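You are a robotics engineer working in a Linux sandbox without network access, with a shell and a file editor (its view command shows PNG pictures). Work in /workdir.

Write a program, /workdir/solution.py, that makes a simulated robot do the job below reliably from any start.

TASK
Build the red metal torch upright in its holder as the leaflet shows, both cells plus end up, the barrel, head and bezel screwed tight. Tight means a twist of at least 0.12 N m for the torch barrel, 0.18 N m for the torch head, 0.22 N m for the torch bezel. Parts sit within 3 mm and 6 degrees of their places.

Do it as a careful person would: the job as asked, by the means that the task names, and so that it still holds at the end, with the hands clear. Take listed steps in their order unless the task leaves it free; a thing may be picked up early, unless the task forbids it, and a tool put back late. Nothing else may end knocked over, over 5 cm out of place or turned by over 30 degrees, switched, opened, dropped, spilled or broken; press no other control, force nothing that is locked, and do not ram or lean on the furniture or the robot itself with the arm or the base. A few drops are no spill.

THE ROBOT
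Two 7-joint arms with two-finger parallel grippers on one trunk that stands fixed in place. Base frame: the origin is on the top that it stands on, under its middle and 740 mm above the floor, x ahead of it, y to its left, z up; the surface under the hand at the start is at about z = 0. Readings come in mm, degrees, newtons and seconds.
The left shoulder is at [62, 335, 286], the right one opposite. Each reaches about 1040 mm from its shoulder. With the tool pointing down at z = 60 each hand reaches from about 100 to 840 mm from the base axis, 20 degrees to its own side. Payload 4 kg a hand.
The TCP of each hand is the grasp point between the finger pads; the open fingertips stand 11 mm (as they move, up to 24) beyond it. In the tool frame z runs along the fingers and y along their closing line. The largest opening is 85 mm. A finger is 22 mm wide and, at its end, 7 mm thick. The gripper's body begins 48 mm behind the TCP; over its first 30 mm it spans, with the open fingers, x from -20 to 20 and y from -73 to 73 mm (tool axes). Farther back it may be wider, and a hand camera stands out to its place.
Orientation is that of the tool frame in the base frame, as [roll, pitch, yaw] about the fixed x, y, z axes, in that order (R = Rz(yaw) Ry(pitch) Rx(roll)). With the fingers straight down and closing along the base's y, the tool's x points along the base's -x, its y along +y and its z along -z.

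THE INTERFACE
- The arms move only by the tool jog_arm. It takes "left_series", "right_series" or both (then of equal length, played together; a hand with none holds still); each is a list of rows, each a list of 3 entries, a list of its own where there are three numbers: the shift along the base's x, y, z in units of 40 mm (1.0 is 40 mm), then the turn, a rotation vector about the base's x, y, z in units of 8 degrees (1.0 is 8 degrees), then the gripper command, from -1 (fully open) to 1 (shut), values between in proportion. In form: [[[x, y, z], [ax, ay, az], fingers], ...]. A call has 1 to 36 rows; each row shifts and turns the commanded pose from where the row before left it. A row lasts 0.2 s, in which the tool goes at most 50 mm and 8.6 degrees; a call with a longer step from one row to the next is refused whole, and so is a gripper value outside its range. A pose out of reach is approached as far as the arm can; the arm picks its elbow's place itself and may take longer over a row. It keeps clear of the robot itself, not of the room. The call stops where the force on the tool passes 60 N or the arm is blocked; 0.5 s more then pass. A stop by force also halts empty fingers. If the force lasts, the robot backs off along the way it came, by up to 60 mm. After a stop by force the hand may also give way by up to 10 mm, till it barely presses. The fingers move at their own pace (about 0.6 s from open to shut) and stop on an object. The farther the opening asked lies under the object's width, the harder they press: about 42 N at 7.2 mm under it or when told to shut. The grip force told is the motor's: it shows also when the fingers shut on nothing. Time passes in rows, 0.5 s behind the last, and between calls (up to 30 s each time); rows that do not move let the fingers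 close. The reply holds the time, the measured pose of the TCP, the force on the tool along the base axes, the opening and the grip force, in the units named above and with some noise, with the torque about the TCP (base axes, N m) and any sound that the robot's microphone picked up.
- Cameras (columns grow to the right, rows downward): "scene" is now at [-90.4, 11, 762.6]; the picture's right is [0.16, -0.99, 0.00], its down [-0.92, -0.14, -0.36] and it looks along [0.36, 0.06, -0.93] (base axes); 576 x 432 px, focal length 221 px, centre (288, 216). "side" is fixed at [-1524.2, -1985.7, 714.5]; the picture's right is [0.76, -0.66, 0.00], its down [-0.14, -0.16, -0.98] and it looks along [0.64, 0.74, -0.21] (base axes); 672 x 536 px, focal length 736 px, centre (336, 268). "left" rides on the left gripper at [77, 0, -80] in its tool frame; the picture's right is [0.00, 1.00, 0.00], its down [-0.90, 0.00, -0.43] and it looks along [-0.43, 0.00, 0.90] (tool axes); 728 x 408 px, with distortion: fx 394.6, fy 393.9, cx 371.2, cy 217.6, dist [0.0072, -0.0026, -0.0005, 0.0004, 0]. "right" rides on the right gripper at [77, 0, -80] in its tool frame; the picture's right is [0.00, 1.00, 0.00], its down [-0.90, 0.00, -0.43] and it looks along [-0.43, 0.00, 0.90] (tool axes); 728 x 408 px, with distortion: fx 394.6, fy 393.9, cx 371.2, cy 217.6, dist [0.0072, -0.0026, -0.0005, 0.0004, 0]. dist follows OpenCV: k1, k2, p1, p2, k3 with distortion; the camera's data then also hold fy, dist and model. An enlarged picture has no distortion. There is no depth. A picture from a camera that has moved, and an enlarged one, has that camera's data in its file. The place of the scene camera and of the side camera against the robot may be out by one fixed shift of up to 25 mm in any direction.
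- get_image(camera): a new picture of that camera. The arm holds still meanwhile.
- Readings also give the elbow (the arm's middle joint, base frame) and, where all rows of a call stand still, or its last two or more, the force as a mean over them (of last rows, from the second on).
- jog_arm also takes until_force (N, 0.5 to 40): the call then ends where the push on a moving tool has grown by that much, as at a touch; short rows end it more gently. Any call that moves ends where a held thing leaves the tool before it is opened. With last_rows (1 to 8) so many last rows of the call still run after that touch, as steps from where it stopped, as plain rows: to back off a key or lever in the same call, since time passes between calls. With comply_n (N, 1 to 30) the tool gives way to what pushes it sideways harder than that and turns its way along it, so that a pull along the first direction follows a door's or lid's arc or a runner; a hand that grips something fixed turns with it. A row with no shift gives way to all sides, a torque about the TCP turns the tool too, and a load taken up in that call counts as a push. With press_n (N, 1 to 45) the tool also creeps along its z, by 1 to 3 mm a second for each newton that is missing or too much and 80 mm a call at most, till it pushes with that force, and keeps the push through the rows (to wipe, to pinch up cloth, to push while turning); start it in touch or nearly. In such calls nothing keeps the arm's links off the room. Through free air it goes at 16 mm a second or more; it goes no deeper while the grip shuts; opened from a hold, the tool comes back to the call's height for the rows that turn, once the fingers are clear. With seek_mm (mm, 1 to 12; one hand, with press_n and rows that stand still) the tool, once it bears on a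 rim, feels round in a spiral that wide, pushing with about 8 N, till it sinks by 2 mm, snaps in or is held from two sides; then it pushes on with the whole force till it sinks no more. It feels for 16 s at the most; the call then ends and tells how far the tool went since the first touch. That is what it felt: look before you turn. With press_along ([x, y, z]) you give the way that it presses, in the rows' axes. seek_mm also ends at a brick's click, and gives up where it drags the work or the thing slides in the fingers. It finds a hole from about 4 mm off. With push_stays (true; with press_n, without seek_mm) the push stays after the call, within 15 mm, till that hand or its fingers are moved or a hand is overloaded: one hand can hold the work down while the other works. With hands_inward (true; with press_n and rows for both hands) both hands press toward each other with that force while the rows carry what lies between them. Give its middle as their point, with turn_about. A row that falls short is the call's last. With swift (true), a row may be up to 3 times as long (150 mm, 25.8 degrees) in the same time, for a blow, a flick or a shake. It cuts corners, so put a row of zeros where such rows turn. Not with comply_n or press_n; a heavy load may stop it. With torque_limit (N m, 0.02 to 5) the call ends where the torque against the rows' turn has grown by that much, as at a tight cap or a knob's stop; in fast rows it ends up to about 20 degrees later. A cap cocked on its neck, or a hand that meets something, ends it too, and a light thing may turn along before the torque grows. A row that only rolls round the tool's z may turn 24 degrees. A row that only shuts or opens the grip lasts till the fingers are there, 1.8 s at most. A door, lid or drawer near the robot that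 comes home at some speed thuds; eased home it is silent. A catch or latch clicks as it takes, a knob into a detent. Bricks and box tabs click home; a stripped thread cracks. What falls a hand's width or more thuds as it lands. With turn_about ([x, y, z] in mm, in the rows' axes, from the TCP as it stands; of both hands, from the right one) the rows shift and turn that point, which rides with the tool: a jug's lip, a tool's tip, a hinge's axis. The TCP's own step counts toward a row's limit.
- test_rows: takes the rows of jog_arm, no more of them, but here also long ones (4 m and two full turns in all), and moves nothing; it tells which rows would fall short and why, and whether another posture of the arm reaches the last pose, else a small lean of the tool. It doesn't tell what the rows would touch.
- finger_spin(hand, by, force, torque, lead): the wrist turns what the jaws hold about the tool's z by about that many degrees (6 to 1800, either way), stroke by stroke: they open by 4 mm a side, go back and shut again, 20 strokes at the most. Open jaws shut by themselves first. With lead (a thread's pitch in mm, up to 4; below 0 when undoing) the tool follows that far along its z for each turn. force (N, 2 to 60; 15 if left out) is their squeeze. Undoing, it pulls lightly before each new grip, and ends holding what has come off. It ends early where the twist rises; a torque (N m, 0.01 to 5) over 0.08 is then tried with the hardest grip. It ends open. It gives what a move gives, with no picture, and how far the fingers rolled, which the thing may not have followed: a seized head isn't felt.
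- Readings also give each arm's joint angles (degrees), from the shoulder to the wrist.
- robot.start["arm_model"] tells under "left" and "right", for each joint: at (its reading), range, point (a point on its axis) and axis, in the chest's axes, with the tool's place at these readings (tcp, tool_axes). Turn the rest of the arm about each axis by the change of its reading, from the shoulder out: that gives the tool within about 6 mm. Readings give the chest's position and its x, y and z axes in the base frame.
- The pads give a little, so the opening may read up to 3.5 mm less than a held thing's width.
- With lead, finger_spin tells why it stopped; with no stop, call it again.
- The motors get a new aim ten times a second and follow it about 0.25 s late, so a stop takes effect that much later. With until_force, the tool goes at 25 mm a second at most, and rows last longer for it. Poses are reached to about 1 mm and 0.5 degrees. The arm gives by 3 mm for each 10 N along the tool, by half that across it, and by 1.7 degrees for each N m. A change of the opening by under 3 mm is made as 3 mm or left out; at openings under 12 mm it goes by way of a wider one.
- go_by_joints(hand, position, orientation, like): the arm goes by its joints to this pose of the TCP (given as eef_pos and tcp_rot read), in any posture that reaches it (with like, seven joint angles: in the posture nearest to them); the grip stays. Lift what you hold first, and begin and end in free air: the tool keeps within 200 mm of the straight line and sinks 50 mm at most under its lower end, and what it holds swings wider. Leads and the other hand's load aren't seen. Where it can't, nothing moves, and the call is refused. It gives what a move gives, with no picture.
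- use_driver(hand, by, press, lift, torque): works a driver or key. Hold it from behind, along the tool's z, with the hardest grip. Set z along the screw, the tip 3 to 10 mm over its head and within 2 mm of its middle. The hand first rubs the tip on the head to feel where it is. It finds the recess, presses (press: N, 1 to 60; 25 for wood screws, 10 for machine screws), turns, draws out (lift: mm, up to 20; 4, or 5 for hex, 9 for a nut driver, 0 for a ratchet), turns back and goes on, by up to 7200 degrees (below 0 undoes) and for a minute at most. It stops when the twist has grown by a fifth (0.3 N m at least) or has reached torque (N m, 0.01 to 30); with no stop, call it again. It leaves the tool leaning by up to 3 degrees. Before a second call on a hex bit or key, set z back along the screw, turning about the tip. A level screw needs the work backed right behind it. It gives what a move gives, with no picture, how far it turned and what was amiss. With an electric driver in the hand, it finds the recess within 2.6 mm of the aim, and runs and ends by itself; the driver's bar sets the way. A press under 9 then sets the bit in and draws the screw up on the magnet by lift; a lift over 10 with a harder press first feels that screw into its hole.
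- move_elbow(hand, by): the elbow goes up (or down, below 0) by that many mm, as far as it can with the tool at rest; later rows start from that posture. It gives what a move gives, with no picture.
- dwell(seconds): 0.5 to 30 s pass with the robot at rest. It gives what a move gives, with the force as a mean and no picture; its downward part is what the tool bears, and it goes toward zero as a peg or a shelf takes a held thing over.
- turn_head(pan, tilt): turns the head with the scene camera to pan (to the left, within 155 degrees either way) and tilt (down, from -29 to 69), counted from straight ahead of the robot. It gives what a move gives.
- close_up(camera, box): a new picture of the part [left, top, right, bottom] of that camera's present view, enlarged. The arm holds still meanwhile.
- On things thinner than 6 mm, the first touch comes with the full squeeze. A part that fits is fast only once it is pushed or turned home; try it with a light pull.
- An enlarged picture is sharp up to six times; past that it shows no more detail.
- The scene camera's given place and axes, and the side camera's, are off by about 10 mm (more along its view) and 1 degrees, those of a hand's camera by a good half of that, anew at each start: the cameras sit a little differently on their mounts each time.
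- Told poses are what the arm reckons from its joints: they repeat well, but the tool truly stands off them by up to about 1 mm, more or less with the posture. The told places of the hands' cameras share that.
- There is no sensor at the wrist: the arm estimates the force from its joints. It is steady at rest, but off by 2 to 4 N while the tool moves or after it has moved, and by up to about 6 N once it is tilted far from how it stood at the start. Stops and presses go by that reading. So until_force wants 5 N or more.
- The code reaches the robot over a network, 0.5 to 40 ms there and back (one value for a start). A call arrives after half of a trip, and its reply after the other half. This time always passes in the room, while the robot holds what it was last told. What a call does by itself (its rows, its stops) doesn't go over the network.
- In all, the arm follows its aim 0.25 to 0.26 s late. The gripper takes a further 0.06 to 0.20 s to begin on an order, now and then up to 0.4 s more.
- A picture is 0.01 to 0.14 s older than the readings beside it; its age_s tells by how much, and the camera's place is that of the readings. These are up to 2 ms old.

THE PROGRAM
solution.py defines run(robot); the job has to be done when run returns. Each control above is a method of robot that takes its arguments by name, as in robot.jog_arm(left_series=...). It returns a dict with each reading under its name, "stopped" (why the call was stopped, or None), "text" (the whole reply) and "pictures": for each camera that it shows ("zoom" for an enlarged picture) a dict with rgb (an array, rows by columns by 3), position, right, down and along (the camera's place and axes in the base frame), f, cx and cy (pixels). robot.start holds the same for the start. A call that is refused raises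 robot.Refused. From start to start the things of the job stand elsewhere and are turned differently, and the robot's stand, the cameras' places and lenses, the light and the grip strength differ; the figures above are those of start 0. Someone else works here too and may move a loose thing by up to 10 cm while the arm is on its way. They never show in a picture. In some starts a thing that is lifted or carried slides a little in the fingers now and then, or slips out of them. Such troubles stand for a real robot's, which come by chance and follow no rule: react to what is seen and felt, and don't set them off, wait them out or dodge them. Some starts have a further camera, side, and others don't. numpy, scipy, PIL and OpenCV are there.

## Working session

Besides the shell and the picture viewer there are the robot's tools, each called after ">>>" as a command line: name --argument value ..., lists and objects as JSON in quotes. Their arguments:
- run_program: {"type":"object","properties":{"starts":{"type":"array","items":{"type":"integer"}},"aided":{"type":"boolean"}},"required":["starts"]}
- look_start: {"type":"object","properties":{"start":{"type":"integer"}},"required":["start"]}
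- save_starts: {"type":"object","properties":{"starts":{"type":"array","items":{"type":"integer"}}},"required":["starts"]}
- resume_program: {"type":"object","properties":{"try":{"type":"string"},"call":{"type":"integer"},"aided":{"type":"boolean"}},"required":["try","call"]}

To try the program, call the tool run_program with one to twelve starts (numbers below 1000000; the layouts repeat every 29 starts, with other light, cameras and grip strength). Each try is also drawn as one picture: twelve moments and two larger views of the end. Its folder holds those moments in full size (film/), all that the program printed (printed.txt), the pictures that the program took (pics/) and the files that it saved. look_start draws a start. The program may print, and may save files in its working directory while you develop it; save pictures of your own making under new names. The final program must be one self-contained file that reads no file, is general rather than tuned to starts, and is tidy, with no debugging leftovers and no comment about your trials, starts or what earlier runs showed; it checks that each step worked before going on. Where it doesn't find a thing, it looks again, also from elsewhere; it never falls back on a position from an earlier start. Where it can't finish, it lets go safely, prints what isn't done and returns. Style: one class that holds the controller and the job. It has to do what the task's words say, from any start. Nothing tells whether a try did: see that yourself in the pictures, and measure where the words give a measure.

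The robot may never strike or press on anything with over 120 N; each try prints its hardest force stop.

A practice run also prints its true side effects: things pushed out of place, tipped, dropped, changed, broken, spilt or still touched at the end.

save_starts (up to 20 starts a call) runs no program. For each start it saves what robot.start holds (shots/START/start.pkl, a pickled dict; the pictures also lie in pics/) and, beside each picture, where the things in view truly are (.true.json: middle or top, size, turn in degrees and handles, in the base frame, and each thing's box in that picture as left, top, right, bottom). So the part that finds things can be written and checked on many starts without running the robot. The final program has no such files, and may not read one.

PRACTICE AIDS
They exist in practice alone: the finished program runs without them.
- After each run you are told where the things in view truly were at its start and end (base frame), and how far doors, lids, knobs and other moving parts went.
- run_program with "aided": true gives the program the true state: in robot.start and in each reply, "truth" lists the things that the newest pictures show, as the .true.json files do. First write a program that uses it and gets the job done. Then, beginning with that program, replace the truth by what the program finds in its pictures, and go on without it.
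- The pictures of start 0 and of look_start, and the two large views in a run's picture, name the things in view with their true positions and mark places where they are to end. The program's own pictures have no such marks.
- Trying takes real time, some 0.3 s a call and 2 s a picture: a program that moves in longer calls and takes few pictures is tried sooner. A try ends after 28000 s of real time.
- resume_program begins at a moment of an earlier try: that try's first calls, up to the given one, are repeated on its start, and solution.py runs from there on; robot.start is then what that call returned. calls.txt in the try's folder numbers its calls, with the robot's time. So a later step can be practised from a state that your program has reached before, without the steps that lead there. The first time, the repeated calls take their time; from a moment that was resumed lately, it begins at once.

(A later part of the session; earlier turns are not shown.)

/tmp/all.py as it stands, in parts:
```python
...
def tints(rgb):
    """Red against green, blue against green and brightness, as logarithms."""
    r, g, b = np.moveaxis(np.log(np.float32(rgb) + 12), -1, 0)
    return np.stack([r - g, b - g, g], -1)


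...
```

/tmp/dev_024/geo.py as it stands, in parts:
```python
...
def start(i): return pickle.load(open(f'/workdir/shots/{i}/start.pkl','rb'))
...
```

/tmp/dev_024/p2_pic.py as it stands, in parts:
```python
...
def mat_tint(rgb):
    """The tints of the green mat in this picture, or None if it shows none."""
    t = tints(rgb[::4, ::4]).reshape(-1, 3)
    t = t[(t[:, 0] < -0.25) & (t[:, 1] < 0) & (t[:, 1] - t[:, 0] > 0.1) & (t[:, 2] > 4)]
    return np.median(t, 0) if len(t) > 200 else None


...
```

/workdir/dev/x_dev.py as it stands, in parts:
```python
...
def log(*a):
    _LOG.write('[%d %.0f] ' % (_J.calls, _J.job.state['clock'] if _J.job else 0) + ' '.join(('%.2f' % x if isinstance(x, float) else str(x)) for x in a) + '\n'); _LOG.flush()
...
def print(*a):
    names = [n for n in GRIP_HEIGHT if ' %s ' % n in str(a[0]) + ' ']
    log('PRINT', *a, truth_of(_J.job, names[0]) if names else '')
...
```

View /tmp/a.png

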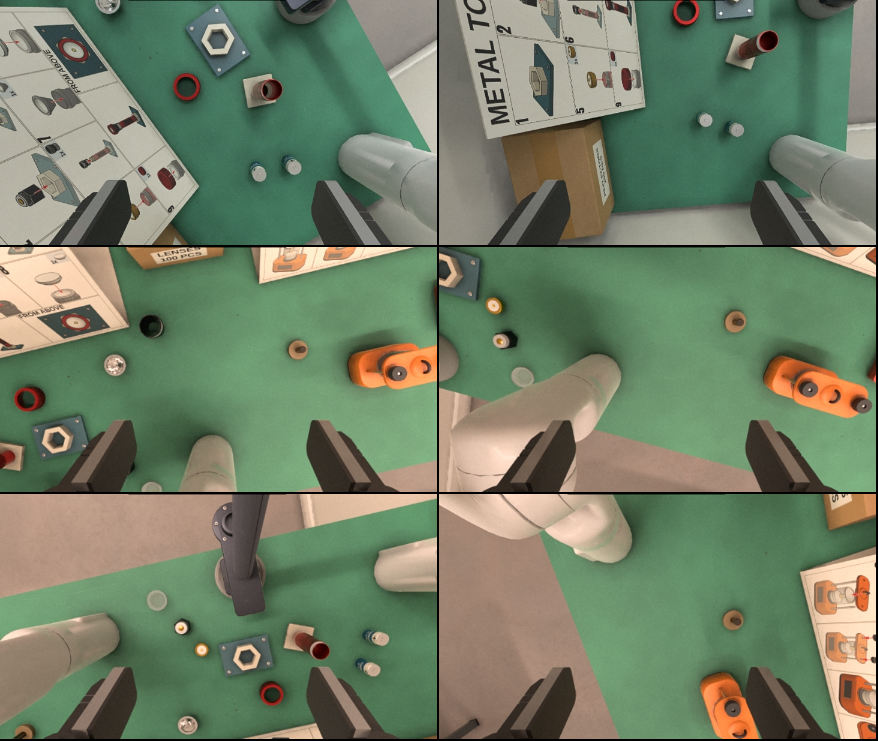

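```bash
cd /workdir; ls shots | wc -l; ls shots | tr '\n' ' '; cat > /tmp/t3.py <<'E'
exec(open('/workdir/dev/lib.py').read())
import re
fs={}
for f in glob.glob('/workdir/runs/*/pics/000_scene.png'):
    s=int(re.search(r'start(\d+)',f).group(1)); fs[s]=os.path.dirname(f)
for d in glob.glob('/workdir/shots/*'):
    fs.setdefault(int(d.split('/')[-1]), d+'/pics')
rows=[]
for s in sorted(fs):
    for cam in ('scene','left','right'):
        g=glob.glob(fs[s]+'/*%s.png'%cam); g.sort()
        T=np.vstack([tints(cv2.imread(f)[::4,::4,::-1]).reshape(-1,3) for f in g[:4]])
        m=T[(T[:,0]+T[:,1]<-0.4)&(T[:,0]<-0.1)&(T[:,1]<0.05)&(T[:,2]>3.8)]
        if len(m)>200: rows.append((s,('scene','left','right').index(cam),*np.median(m,0)))
rows=np.array(rows); print(len(fs),len(rows))
for c in range(3):
    r=rows[rows[:,1]==c]
    for name,v in (('t0',r[:,2]),('t1',r[:,3]),('sum',r[:,2]+r[:,3]),('diff',r[:,3]-r[:,2]),('g',r[:,4])):
        print(c,name,np.percentile(v,[0,5,50,95,100]), 'sd %.3f'%v.std(), r[v.argmin(),0], r[v.argmax(),0])
E
python3 /tmp/t3.py
```

```text
29
0 1 10 11 12 13 14 15 16 17 18 19 2 20 21 22 23 24 25 26 27 28 3 4 5 6 7 8 9 65 194
0 t0 [-0.53 -0.51 -0.48 -0.43 -0.4 ] sd 0.027 70.0 3.0
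0 t1 [-0.27 -0.24 -0.21 -0.18 -0.17] sd 0.021 3.0 43.0
0 sum [-0.74 -0.72 -0.7  -0.65 -0.61] sd 0.021 66.0 21.0
0 diff [0.13 0.2  0.26 0.32 0.35] sd 0.043 3.0 70.0
0 g [4.79 4.87 4.94 5.05 5.08] sd 0.059 55.0 26.0
1 t0 [-0.52 -0.5  -0.46 -0.41 -0.38] sd 0.027 23.0 36.0
1 t1 [-0.26 -0.25 -0.21 -0.18 -0.17] sd 0.021 75.0 23.0
1 sum [-0.71 -0.71 -0.67 -0.64 -0.63] sd 0.018 18.0 36.0
1 diff [0.13 0.15 0.25 0.31 0.34] sd 0.045 36.0 23.0
1 g [4.62 4.75 4.89 5.1  5.12] sd 0.107 13.0 43.0
2 t0 [-0.55 -0.5  -0.46 -0.42 -0.33] sd 0.034 0.0 61.0
2 t1 [-0.29 -0.25 -0.22 -0.18 -0.15] sd 0.025 61.0 43.0
2 sum [-0.73 -0.7  -0.68 -0.65 -0.62] sd 0.020 0.0 61.0
2 diff [0.03 0.17 0.25 0.33 0.37] sd 0.056 61.0 0.0
2 g [4.8  4.85 4.96 5.06 5.19] sd 0.070 36.0 14.0
```

```bash
cd /workdir; python3 - <<'E'
f='dev/p2_pic.py'; s=open(f).read()
s=s.replace("t = t[(t[:, 0] < -0.25) & (t[:, 1] < 0) & (t[:, 1] - t[:, 0] > 0.1) & (t[:, 2] > 4)]",
"t = t[(t[:, 0] + t[:, 1] < -0.45) & (t[:, 1] < 0) & (t[:, 1] - t[:, 0] > -0.15) & (t[:, 2] > 4)]")
open(f,'w').write(s)
E
grep -n "plan lens" runs/029_start79/log.txt | head -3; awk '/plan reflector/{p=1} p' runs/029_start79/log.txt | cut -c1-230 | head -120
```

```text
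196:[770 1230] plan lens right 0 3.50 14.62 seat
208:[805 1286] plan lens right -130.00 6.00 100.69 [251.54  20.46  21.7 ]
214:[833 1367] plan lens left -130.00 6.00 114.84 [248.   19.   21.7]
[737 1196] plan reflector right 0 18.00 31.89 seat
[740 1200]    measure reflector [0.96 0.67 0.04] lean 0.0 fit 1.00 like 1.91
[745 1204]    measure reflector [-0.47  0.53 -0.01] lean 0.0 fit 0.98 like 1.98
[750 1212] gripped reflector p [215.8  51.9  40.5] F [-0.7 -1.3  0.5] T [ 0.46 -0.15  0.07] w 43.1 g 25.5
[751 1212]    in hand [-0.37 -0.95  0.55] [-0.16  0.2   0.  ] fit 0.91 43.10
[753 1214]    in hand [ 0.16  0.32 -0.07] [-0.11 -0.02  0.  ] fit 0.91 43.10
[756 1216]    in hand [-0.06  0.18  0.13] [-0.1  -0.01  0.  ] fit 0.91 43.10
[757 1216]    measure head [-1.14 -1.48 -0.43] lean 0.0 fit 0.95 like 0.32
[761 1220]    in hand [ 0.3  -0.04 -0.02] [-0.08 -0.03  0.  ] fit 0.92 43.10
[765 1227] lowered reflector [124.5   19.6  157.33] p [124.4  19.5 198.1] F [-1.6  2.4  2. ] T [-0.08 -0.22  0.1 ] w 43.1 g 25.2
[769 1230]    measure reflector [0.   0.37 0.14] lean 0.5 fit 0.99 like 1.92
[770 1230] in place? reflector [0.   0.37 0.14] [([125.0, 20.0], 157.0, 166.0, 1)]
[770 1230] checkpoint 770
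[770 1230] plan lens right 0 3.50 14.62 seat
[774 1237]    measure lens [-0.56 -0.37  0.01] lean 0.0 fit 0.91 like 2.05
[779 1240]    measure lens [ 0.03  0.11 -0.51] lean 0.0 fit 0.96 like 2.08
[784 1248] gripped lens p [204.  373.8  26.7] F [-1.5  1.2 -0.1] T [-0.11 -0.13  0.1 ] w 43.7 g 21.6
[785 1248]    in hand [-0.08 -0.98  1.43] [ 0.08  0.11 -0.  ] fit 0.90 43.70
[787 1250]    in hand [-0.52  0.02 -0.04] [ 0.03 -0.52  0.  ] fit 0.90 43.70
[789 1254] !! go_by_joints ['heard: thud', 'stopped (right hand): the held thing left the tool; the commanded pose is now the measured one']
[789 1254] PRINT the right arm was stopped: stopped (right hand): the held thing left the tool; the commanded pose is now the measured one 
[789 1254] PRINT the right arm was stopped: stopped (right hand): the held thing left the tool; the commanded pose is now the measured one 
[789 1254] checkpoint 789
[796 1266]    new place lens [249.05 281.21  10.  ] 180.00 2.10
[805 1286]    study lens [249.31 280.23  14.9 ] [ 0.26 -0.98  4.9 ] lean 179.7 fit 0.93 like 2.06 [([249.0, 280.0], 0.0, 115.0, 0)]
[805 1286] plan lens right -130.00 6.00 100.69 [251.54  20.46  21.7 ]
[816 1339]    measure lens [-2.08 -0.56  0.73] lean 179.7 fit 0.93 like 2.03
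[821 1343]    measure lens [-0.13  0.48  0.24] lean 179.7 fit 1.00 like 2.11
[825 1351] PRINT the fingers met something on their way to the lens [([249.0, 280.0], 0.0, 115.0, 0)]
[825 1351] checkpoint 825
[833 1367]    study lens [247.46 279.33  14.8 ] [ 0.23 -0.33 -0.1 ] lean 179.8 fit 0.88 like 2.00 [([249.0, 280.0], 0.0, 115.0, 0)]
[833 1367] plan lens left -130.00 6.00 114.84 [248.   19.   21.7]
[843 1420]    measure lens [1.25 1.41 0.54] lean 179.8 fit 0.94 like 2.10
[848 1423]    measure lens [0.09 0.35 0.22] lean 179.8 fit 1.00 like 2.12
[852 1431] PRINT the fingers met something on their way to the lens [([249.0, 280.0], 0.0, 115.0, 0)]
[852 1431] checkpoint 852
[859 1451]    study lens [249.15 280.24  15.15] [ 0.44 -0.5   0.35] lean 179.7 fit 0.92 like 2.06 [([249.0, 280.0], 0.0, 115.0, 0)]
[859 1451] plan lens right -130.00 6.00 107.84 [251.54  20.46  21.7 ]
[870 1504]    measure lens [-1.69 -0.54  0.46] lean 179.7 fit 0.93 like 2.09
[874 1507]    measure lens [-0.48  0.42 -0.19] lean 179.7 fit 1.00 like 2.11
[878 1516] PRINT the fingers met something on their way to the lens [([249.0, 280.0], 0.0, 115.0, 0)]
[878 1516] checkpoint 878
[887 1532]    study lens [247.9  279.44  14.65] [ 0.44 -0.26 -0.5 ] lean 179.7 fit 0.87 like 1.95 [([249.0, 280.0], 0.0, 115.0, 0)]
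[887 1532] plan lens right -130.00 6.00 110.83 [251.54  20.46  21.7 ]
[890 1566]    measure lens [-0.64  0.34  0.78] lean 179.7 fit 0.92 like 2.07
[895 1570]    measure lens [0.01 0.6  0.37] lean 179.7 fit 1.00 like 2.09
[899 1579] PRINT the fingers met something on their way to the lens [([249.0, 280.0], 0.0, 115.0, 0)]
[899 1579] checkpoint 899
[906 1594]    study lens [247.44 279.31  14.88] [ 0.19 -0.46  0.23] lean 179.7 fit 0.91 like 2.06 [([249.0, 280.0], 0.0, 115.0, 0)]
[906 1594] plan lens left -130.00 6.00 117.44 [248.   19.   21.7]
[915 1642]    measure lens [1.56 1.33 0.19] lean 179.7 fit 0.94 like 2.10
[920 1645]    measure lens [-0.22  0.49  0.05] lean 179.7 fit 1.00 like 2.11
[924 1653] PRINT the fingers met something on their way to the lens [([249.0, 280.0], 0.0, 115.0, 0)]
[924 1653] checkpoint 924
[931 1672]    study lens [249.24 280.22  15.16] [ 0.24 -0.43  0.28] lean 179.7 fit 0.95 like 2.04 [([249.0, 280.0], 0.0, 115.0, 0)]
[931 1672] plan lens right -130.00 6.00 119.38 [251.54  20.46  21.7 ]
[944 1731]    measure lens [-1.88 -0.66 -0.04] lean 179.7 fit 0.91 like 2.02
[949 1735]    measure lens [-0.    0.5  -0.56] lean 179.7 fit 1.00 like 2.09
[953 1743] PRINT the fingers met something on their way to the lens [([249.0, 280.0], 0.0, 115.0, 0)]
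[953 1743] checkpoint 953
[962 1764]    study lens [247.75 279.57  14.48] [ 0.39  0.01 -0.68] lean 179.6 fit 0.82 like 1.97 [([249.0, 280.0], 0.0, 115.0, 0)]
[962 1764] plan lens right -130.00 6.00 108.63 [251.54  20.46  21.7 ]
[966 1800]    measure lens [-0.53  0.14  0.73] lean 179.6 fit 0.93 like 2.05
[971 1804]    measure lens [0.28 0.28 0.47] lean 179.6 fit 1.00 like 2.11
[975 1812] PRINT the fingers met something on their way to the lens [([249.0, 280.0], 0.0, 115.0, 0)]
[975 1812] checkpoint 975
[983 1828]    study lens [247.69 279.27  14.73] [ 0.47 -0.44  0.25] lean 179.8 fit 0.87 like 2.07 [([249.0, 280.0], 0.0, 115.0, 0)]
[983 1828] plan lens left -130.00 6.00 124.61 [248.   19.   21.7]
[992 1878]    measure lens [1.02 1.65 0.47] lean 179.8 fit 0.92 like 2.11
[997 1882]    measure lens [0.05 0.07 0.15] lean 179.8 fit 1.00 like 2.12
[1001 1890] PRINT the fingers met something on their way to the lens [([249.0, 280.0], 0.0, 115.0, 0)]
[1001 1890] checkpoint 1001
[1009 1909]    study lens [249.   280.36  15.  ] [ 0.29 -0.56  0.27] lean 179.7 fit 0.94 like 1.99 [([249.0, 280.0], 0.0, 115.0, 0)]
[1009 1909] plan lens left -130.00 6.00 118.82 [248.   19.   21.7]
[1014 1947]    measure lens [0.14 0.42 0.27] lean 179.7 fit 0.96 like 2.11
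[1019 1950]    measure lens [-0.51  0.07 -0.17] lean 179.7 fit 1.00 like 2.12
[1023 1958] PRINT the fingers met something on their way to the lens [([249.0, 280.0], 0.0, 115.0, 0)]
[1023 1958] checkpoint 1023
[1033 1977]    study lens [249.27 280.45  15.18] [ 0.12 -0.32  0.17] lean 179.8 fit 0.91 like 1.93 [([249.0, 280.0], 0.0, 115.0, 0)]
[1033 1977] plan lens right -130.00 6.00 103.62 [251.54  20.46  21.7 ]
[1043 2030]    measure lens [-2.32 -0.77  0.32] lean 179.8 fit 0.92 like 2.07
[1048 2033]    measure lens [-0.04  0.66 -0.1 ] lean 179.8 fit 1.00 like 2.11
[1052 2042] PRINT the fingers met something on their way to the lens [([249.0, 280.0], 0.0, 115.0, 0)]
[1052 2042] checkpoint 1052
[1062 2065]    study lens [247.62 279.27  14.81] [ 0.68 -0.41 -0.36] lean 179.5 fit 0.87 like 2.06 [([249.0, 280.0], 0.0, 115.0, 0)]
[1062 2065] plan lens right -130.00 6.00 116.51 [251.54  20.46  21.7 ]
[1066 2111]    measure lens [-0.29  0.52  0.39] lean 179.5 fit 0.92 like 2.08
[1071 2114]    measure lens [-0.43  0.43  0.07] lean 179.5 fit 1.00 like 2.11
[1075 2123] PRINT the fingers met something on their way to the lens [([249.0, 280.0], 0.0, 115.0, 0)]
[1075 2123] checkpoint 1075
[1084 2138]    study lens [247.44 279.34  14.66] [ 0.11 -0.44 -0.15] lean 179.8 fit 0.88 like 1.88 [([249.0, 280.0], 0.0, 115.0, 0)]
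[1084 2138] plan lens left -130.00 6.00 129.05 [248.   19.   21.7]
[1095 2192]    measure lens [1.62 1.73 0.69] lean 179.8 fit 0.94 like 2.11
[1100 2196]    measure lens [-0.42  0.21  0.34] lean 179.8 fit 1.00 like 2.12
[1104 2203] PRINT the fingers met something on their way to the lens [([249.0, 280.0], 0.0, 115.0, 0)]
[1104 2203] checkpoint 1104
[1114 2224]    study lens [249.42 280.5   15.11] [ 0.36 -0.58  0.45] lean 179.8 fit 0.92 like 2.00 [([249.0, 280.0], 0.0, 115.0, 0)]
[1114 2224] plan lens left -130.00 6.00 110.68 [248.   19.   21.7]
[1119 2263]    measure lens [-0.39  0.17  0.32] lean 179.8 fit 0.96 like 2.12
[1124 2266]    measure lens [-0.39  0.26 -0.21] lean 179.8 fit 1.00 like 2.12
[1128 2274] PRINT the fingers met something on their way to the lens [([249.0, 280.0], 0.0, 115.0, 0)]
[1128 2274] checkpoint 1128
[1138 2295]    study lens [249.37 280.41  15.06] [ 0.33 -0.26 -0.04] lean 179.8 fit 0.92 like 2.04 [([249.0, 280.0], 0.0, 115.0, 0)]
[1138 2295] plan lens right -130.00 6.00 107.76 [251.54  20.46  21.7 ]
[1150 2350]    measure lens [-2.14 -0.69  0.38] lean 179.8 fit 0.91 like 2.08
[1155 2354]    measure lens [-0.25  0.39  0.01] lean 179.8 fit 1.00 like 2.11
[1159 2363] PRINT the fingers met something on their way to the lens [([249.0, 280.0], 0.0, 115.0, 0)]
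[1159 2363] checkpoint 1159
[1171 2386]    study lens [247.63 279.38  14.84] [ 0.41 -0.34 -0.23] lean 179.9 fit 0.81 like 1.95 [([249.0, 280.0], 0.0, 115.0, 0)]
[1171 2386] plan lens right -130.00 6.00 112.84 [251.54  20.46  21.7 ]
[1176 2425]    measure lens [-0.39  0.34  0.68] lean 179.9 fit 0.92 like 1.58
[1181 2429]    measure lens [-0.24  0.6   0.23] lean 179.9 fit 1.00 like 2.11
[1185 2437] PRINT the fingers met something on their way to the lens [([249.0, 280.0], 0.0, 115.0, 0)]
[1185 2437] checkpoint 1185
[1189 2448] END ['fitting the lens', 'fitting the bezel']
```

```bash
cd /workdir; for d in runs/0[12]*; do [ -f $d/log.txt ] || continue; n=$(grep -c "left the tool\|slipped out\|has slid" $d/log.txt); [ $n -gt 0 ] && { echo "== $d"; grep "!!.*left the tool\|slipped out\|has slid\|new place\|^.* plan " $d/log.txt | grep -A1 -B1 "left the tool\|slipped out\|has slid" | cut -c1-130 | head -12; }; done 2>/dev/null | tail -130; ls -d runs/0[12]* | wc -l
```

```text
[608 906] plan bezel left 0 4.00 5.29 seat
[627 924] PRINT the bezel has slid in the fingers [([218.0, 55.0], 218.0, 26.0, 0)]
[636 945] plan bezel left 0 4.00 8.90 seat
== runs/024_start41
[97 277] plan cap left 24 17.53 57.71 seat
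[123 308] !! jog_arm ['stopped in row 1 (left hand): the held thing left the tool; the commanded pose is now the measured one']
[189 455] plan barrel right 70.00 69.60 75.95 [248. 216.   0.]
== runs/024_start43
[186 478] plan barrel right 36 88.94 74.93 seat
[207 504] PRINT the barrel has slid in the fingers [([218.0, -331.0], 66.0, -56.0, 1)]
[217 522] plan barrel right 36 88.94 76.36 seat
--
[423 790] plan led right 36 7.44 83.55 seat
[439 814] !! jog_arm ['stopped in row 6 (right hand): the held thing left the tool; the commanded pose is now the measured one']
[441 815] PRINT the led has slipped out of the fingers [([304.0, -163.0], 0.0, 92.0, 0)]
[444 819]    new place led [ 299.33 -162.04    0.  ] 0.00 1.55
== runs/024_start46
[568 857] plan bezel left 0 4.00 10.11 seat
[589 880] PRINT the bezel has slid in the fingers [([162.0, 628.0], 216.0, -40.0, 1)]
[598 897] plan bezel left 0 4.00 5.07 seat
== runs/024_start52
[605 1016] plan reflector right 36 20.94 70.76 seat
[621 1034] !! jog_arm ['stopped in row 2 (right hand): the held thing left the tool; the commanded pose is now the measured one']
[623 1036] PRINT the reflector has slipped out of the fingers [([310.0, -84.0], 0.0, 31.0, 0)]
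[626 1040]    new place reflector [309.24 -83.94   0.  ] 0.00 2.09
[633 1057] plan reflector right 36 20.94 76.39 seat
[649 1082] !! jog_arm ['stopped in row 3 (right hand): the held thing left the tool; the commanded pose is now the measured one']
[651 1083] PRINT the reflector has slipped out of the fingers [([308.0, -81.0], 0.0, 32.0, 0)]
[654 1088]    new place reflector [307.94 -79.82   0.  ] 0.00 2.07
== runs/024_start56
[329 571] plan cell left 36 41.94 86.93 seat
[354 596] PRINT the cell has slid in the fingers [([176.0, 280.0], 157.0, 62.0, 1), ([175.0, 280.0], 39.0, 63.0, 0)]
[365 616] plan cell left 24 41.03 56.25 seat
== runs/028_start32
[277 469] plan cell right 0 39.00 8.52 seat
[292 486] !! jog_arm ['stopped in row 5 (right hand): the held thing left the tool; the commanded pose is now the measured one']
[294 487] PRINT the cell has slipped out of the fingers [([189.0, 254.0], 0.0, 74.0, 0), ([248.0, 226.0], 0.0, 100.0, 0)]
[294 487] plan cell right 0 39.00 16.37 seat
[298 492]    new place cell [246.   227.99   0.  ] 0.00 1.29
[309 505] !! jog_arm ['stopped in row 5 (right hand): the held thing left the tool; the commanded pose is now the measured one']
[310 505] PRINT the cell has slipped out of the fingers [([149.0, 268.0], 0.0, 72.0, 90), ([248.0, 226.0], 0.0, 100.0, 0)]
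[317 516] plan cell right 0 39.00 10.66 seat
--
[414 703] plan cell right 55.00 30.00 51.48 [ 200. -184.    0.]
[435 744] !! jog_arm ['stopped in row 5 (right hand): the held thing left the tool; the commanded pose is now the measured one']
[436 744] PRINT the cell has slipped out of the fingers [([197.0, -148.0], -2.0, 94.0, 90), ([175.0, -20.0], 39.0, 79.0, 0)]
== runs/028_start34
[658 947] plan bezel left 0 4.00 13.94 seat
[679 972] PRINT the bezel has slid in the fingers [([226.0, -21.0], 217.0, -146.0, 1)]
[688 991] plan bezel left 0 4.00 6.77 seat
== runs/028_start62
[597 889] plan reflector left 0 18.00 8.61 seat
[612 906] !! jog_arm ['stopped in row 5 (left hand): the held thing left the tool; the commanded pose is now the measured one']
[614 906] PRINT the reflector has slipped out of the fingers [([222.0, -238.0], 0.0, 45.0, 0)]
[622 923]    new place reflector [ 221.79 -235.96    0.  ] 0.00 1.97
== runs/028_start63
[456 768] plan led right 36 7.44 65.23 seat
[471 786] !! jog_arm ['stopped in row 4 (right hand): the held thing left the tool; the commanded pose is now the measured one']
[473 787] PRINT the led has slipped out of the fingers [([94.0, 51.0], 0.0, 47.0, 0)]
[480 801]    new place led [93.08 48.43  0.  ] 0.00 1.29
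== runs/028_start64
[154 347] plan barrel right 0 86.00 7.35 seat
[171 372] !! jog_arm ['stopped in row 5 (right hand): the held thing left the tool; the commanded pose is now the measured one']
[172 372] PRINT the barrel has slipped out of the fingers [([261.0, 128.0], 0.0, -174.0, 3)]
[180 386]    new place barrel [265.7  137.93   0.  ] 0.00 0.82
== runs/028_start66
[67 186] plan cap left 24 17.53 70.32 seat
[83 243] !! jog_arm ['stopped in row 6 (left hand): the held thing left the tool; the commanded pose is now the measured one']
[85 244] PRINT the cap has slipped out of the fingers [([289.0, 631.0], 0.0, 36.0, 0)]
[88 249]    new place cap [289.41 627.89   0.  ] 0.00 1.25
[96 266] plan cap left 24 17.53 71.87 seat
[113 297] !! go_by_joints ['stopped (left hand): the held thing left the tool; the commanded pose is now the measured one']
[117 303]    new place cap [294.23 540.93   0.  ] 0.00 1.03
--
[191 441] plan barrel left 24 88.03 68.60 seat
[209 468] PRINT the barrel has slid in the fingers [([152.0, 133.0], 4.0, -82.0, 19)]
[210 468] !! go_by_joints ['stopped (left hand): the held thing left the tool; the commanded pose is now the measured one']
[213 473]    new place barrel [154.98 141.9   16.5 ] 90.00 1.37
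== runs/029_start66
[112 281] plan barrel left -70.00 69.60 97.84 [152. 152.   0.]
[134 344] PRINT the barrel has slid in the fingers [([153.0, 152.0], 53.0, 17.0, 0)]
[146 366] plan barrel left 24 88.03 71.76 seat
--
[361 661] plan cell left 24 41.03 58.51 seat
[379 681] PRINT the cell has slid in the fingers [([2.0, 662.0], 8.0, 31.0, 90), ([176.0, 380.0], 39.0, 63.0, 0)]
[380 682] !! go_by_joints ['stopped (left hand): the held thing left the tool; the commanded pose is now the measured one']
[383 686]    new place cell [ 18.41 647.09  13.1 ] 90.00 0.65
== runs/029_start72
[194 493] plan barrel right 36 88.94 74.01 seat
[214 517] PRINT the barrel has slid in the fingers [([220.0, -330.0], 67.0, 66.0, 0)]
[224 534] plan barrel right 36 88.94 82.96 seat
--
[435 793] plan cell right 24 41.03 75.74 seat
[461 822] PRINT the cell has slid in the fingers [([175.0, -331.0], 39.0, 117.0, 0), ([174.0, -330.0], 157.0, -140.0, 2)]
[472 845] plan cell right 36 41.94 75.91 seat
[491 867] PRINT the cell has slid in the fingers [([175.0, -331.0], 39.0, 117.0, 0), ([228.0, -300.0], 173.0, -170.0, 1)]
[501 885] plan cell right 36 41.94 80.38 seat
[520 908] PRINT the cell has slid in the fingers [([175.0, -331.0], 39.0, 117.0, 0), ([218.0, -288.0], 173.0, 131.0, 0)]
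[530 926] plan cell right 36 41.94 78.20 seat
--
== runs/029_start79
[71 185] plan cap right 24 17.53 51.69 seat
[92 247] !! jog_arm ['stopped in row 5 (right hand): the held thing left the tool; the commanded pose is now the measured one']
[94 248] PRINT the cap has slipped out of the fingers [([123.0, 150.0], 0.0, -7.0, 0)]
[103 264]    new place cap [123.08 149.56   0.  ] 0.00 1.49
--
[770 1230] plan lens right 0 3.50 14.62 seat
[789 1254] !! go_by_joints ['heard: thud', 'stopped (right hand): the held thing left the tool; the commanded pose is now the meas
[796 1266]    new place lens [249.05 281.21  10.  ] 180.00 2.10
== runs/029_start84
[114 293] plan barrel right -55.00 69.60 47.90 [200. 184.   0.]
[141 360] PRINT the barrel has slid in the fingers [([199.0, 184.0], 52.0, -24.0, 1)]
[151 378] plan barrel left 24 88.03 69.52 seat
== runs/029_start85
[114 264] plan barrel right 70.00 69.60 51.32 [152. 136.   0.]
[138 330] !! go_by_joints ['stopped (right hand): the held thing left the tool; the commanded pose is now the measured one']
[147 346]    new place barrel [366.28 141.17  16.5 ] 90.00 1.30
--
[409 715] plan cell left 36 41.94 86.17 seat
[423 733] !! jog_arm ['stopped in row 5 (left hand): the held thing left the tool; the commanded pose is now the measured one']
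[424 733] PRINT the cell has slipped out of the fingers [([-21.0, 472.0], -2.0, 44.0, 90), ([175.0, 279.0], 39.0, 19.0, 0)]
[428 740]    new place cell [219.79 417.39   0.  ] 0.00 0.61
--
[509 901] plan led right 36 7.44 80.69 seat
[530 937] !! jog_arm ['stopped in row 5 (right hand): the held thing left the tool; the commanded pose is now the measured one']
[532 938] PRINT the led has slipped out of the fingers [([25.0, 136.0], 0.0, -131.0, 0)]
== runs/029_start95
[699 1249] plan led right 36 7.44 74.54 seat
[717 1282] !! jog_arm ['stopped in row 1 (right hand): the held thing left the tool; the commanded pose is now the measured one']
[734 1320]    new place led [217.36 211.49   0.  ] 0.00 1.59
72
```

```bash
cd /workdir; cat > /tmp/t4.py <<'E'
import glob,re,collections
st=collections.defaultdict(lambda:[0,0,0]); per={}
for f in sorted(glob.glob('runs/02[2-9]*/log.txt')):
    cur=None; seq=''
    for l in open(f):
        m=re.search(r'\] plan (\w+) (\w+) (\S+)',l)
        if m: key=(m.group(1),abs(float(m.group(3)))); cur=None
        if '] gripped' in l: cur=key; st[key][0]+=1; seq+=' '+key[0][:3]+'%d'%key[1]
        if cur and ('left the tool' in l or 'slipped out' in l): st[cur][1]+=1; cur=None; seq+='!'
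        if cur and 'has slid' in l: st[cur][2]+=1; cur=None; seq+='~'
    if '!' in seq or '~' in seq: print(f[5:-8],seq)
for k in sorted(st): print(k,st[k],end='; ')
E
python3 /tmp/t4.py
```

```text
024_start34  cap24 bar55! bar55 bar0 cel24 cel0 led36 hea0 ref24 len36 bez0
024_start35  cap0 bar55 bar0 cel36 cel36 led12 hea0 ref0 len0 bez0~ bez0
024_start41  cap24! bar70 bar24 cel24 cel24 led36 hea24 ref12 len24 bez12
024_start43  cap24 bar110 bar55 bar36~ bar36 cel24 cel24 led36! led36 hea36 ref36 len36 bez36
024_start46  cap24 bar90 bar0 cel0 cel0 led36 hea0 ref0 len24 bez0~ bez0
024_start52  cap36 bar110 bar55 bar36 cel24 cel24 led36 hea36 ref36! ref36! ref36 len36 bez36
024_start56  cap36 bar70 bar24 cel24 cel36~ cel24 led36 hea24 ref24 len24 bez24
028_start32  cap0 bar0 cel0! cel0! cel0 cel130 cel55! cel55! cel55 cel0 led0 hea0 ref0 len0 bez0
028_start34  cap24 bar55 bar0 cel24 cel0 led36 hea0 ref24 len36 bez0~ bez0
028_start62  cap24 bar70 bar0 cel0 cel0 led12 hea0 ref0! ref0 len0 bez0
028_start63  cap24 bar55 bar0 cel0 cel24 cel24 led36! led36 hea0 ref24 len36 bez0
028_start64  cap0 bar55 bar0! bar0 cel36 cel24 led12 hea0 ref0 len0 bez0
028_start66  cap24! cap24! cap36 bar70 bar24~ bar70~ bar24 bar55 bar55! bar55~ bar70 bar70
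029_start66  cap24 bar70~ bar24 cel24 cel24~ cel90 cel70 cel24 led36 hea24 ref36 len36 bez24
029_start72  cap24 bar105 bar55 bar36~ bar36 cel24 cel24~ cel36~ cel36~ cel36 led36 hea36 ref36! ref36! ref36 len36 bez36
029_start79  cap24! cap24 bar118 bar70 bar0 cel0 cel12 cel0 led0 hea12 ref0 len0!
029_start84  cap24 bar55~ bar24 cel24 cel24 led24 hea24 ref24 len12 bez24
029_start85  cap24 bar70! bar70 bar24 cel24 cel36! cel55 cel24 led36! led36 hea24 ref24 len24 bez24
('barrel', 0.0) [22, 1, 0]; ('barrel', 24.0) [10, 0, 1]; ('barrel', 36.0) [6, 0, 2]; ('barrel', 55.0) [20, 2, 2]; ('barrel', 70.0) [16, 1, 2]; ('barrel', 90.0) [4, 0, 0]; ('barrel', 105.0) [2, 0, 0]; ('barrel', 110.0) [4, 0, 0]; ('barrel', 118.0) [2, 0, 0]; ('bezel', 0.0) [26, 0, 3]; ('bezel', 12.0) [3, 0, 0]; ('bezel', 24.0) [5, 0, 0]; ('bezel', 36.0) [4, 0, 0]; ('cap', 0.0) [21, 0, 0]; ('cap', 24.0) [22, 4, 0]; ('cap', 36.0) [5, 0, 0]; ('cell', 0.0) [32, 2, 0]; ('cell', 12.0) [2, 0, 0]; ('cell', 24.0) [36, 0, 2]; ('cell', 36.0) [9, 1, 3]; ('cell', 55.0) [4, 2, 0]; ('cell', 70.0) [1, 0, 0]; ('cell', 90.0) [1, 0, 0]; ('cell', 130.0) [1, 0, 0]; ('head', 0.0) [22, 0, 0]; ('head', 12.0) [1, 0, 0]; ('head', 24.0) [8, 0, 0]; ('head', 36.0) [4, 0, 0]; ('led', 0.0) [8, 0, 0]; ('led', 12.0) [4, 0, 0]; ('led', 24.0) [3, 0, 0]; ('led', 36.0) [27, 3, 0]; ('led', 48.0) [1, 0, 0]; ('lens', 0.0) [15, 1, 0]; ('lens', 12.0) [2, 0, 0]; ('lens', 24.0) [10, 0, 0]; ('lens', 36.0) [9, 0, 0]; ('reflector', 0.0) [19, 1, 0]; ('reflector', 12.0) [5, 0, 0]; ('reflector', 24.0) [8, 0, 0]; ('reflector', 36.0) [9, 4, 0]; 
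```

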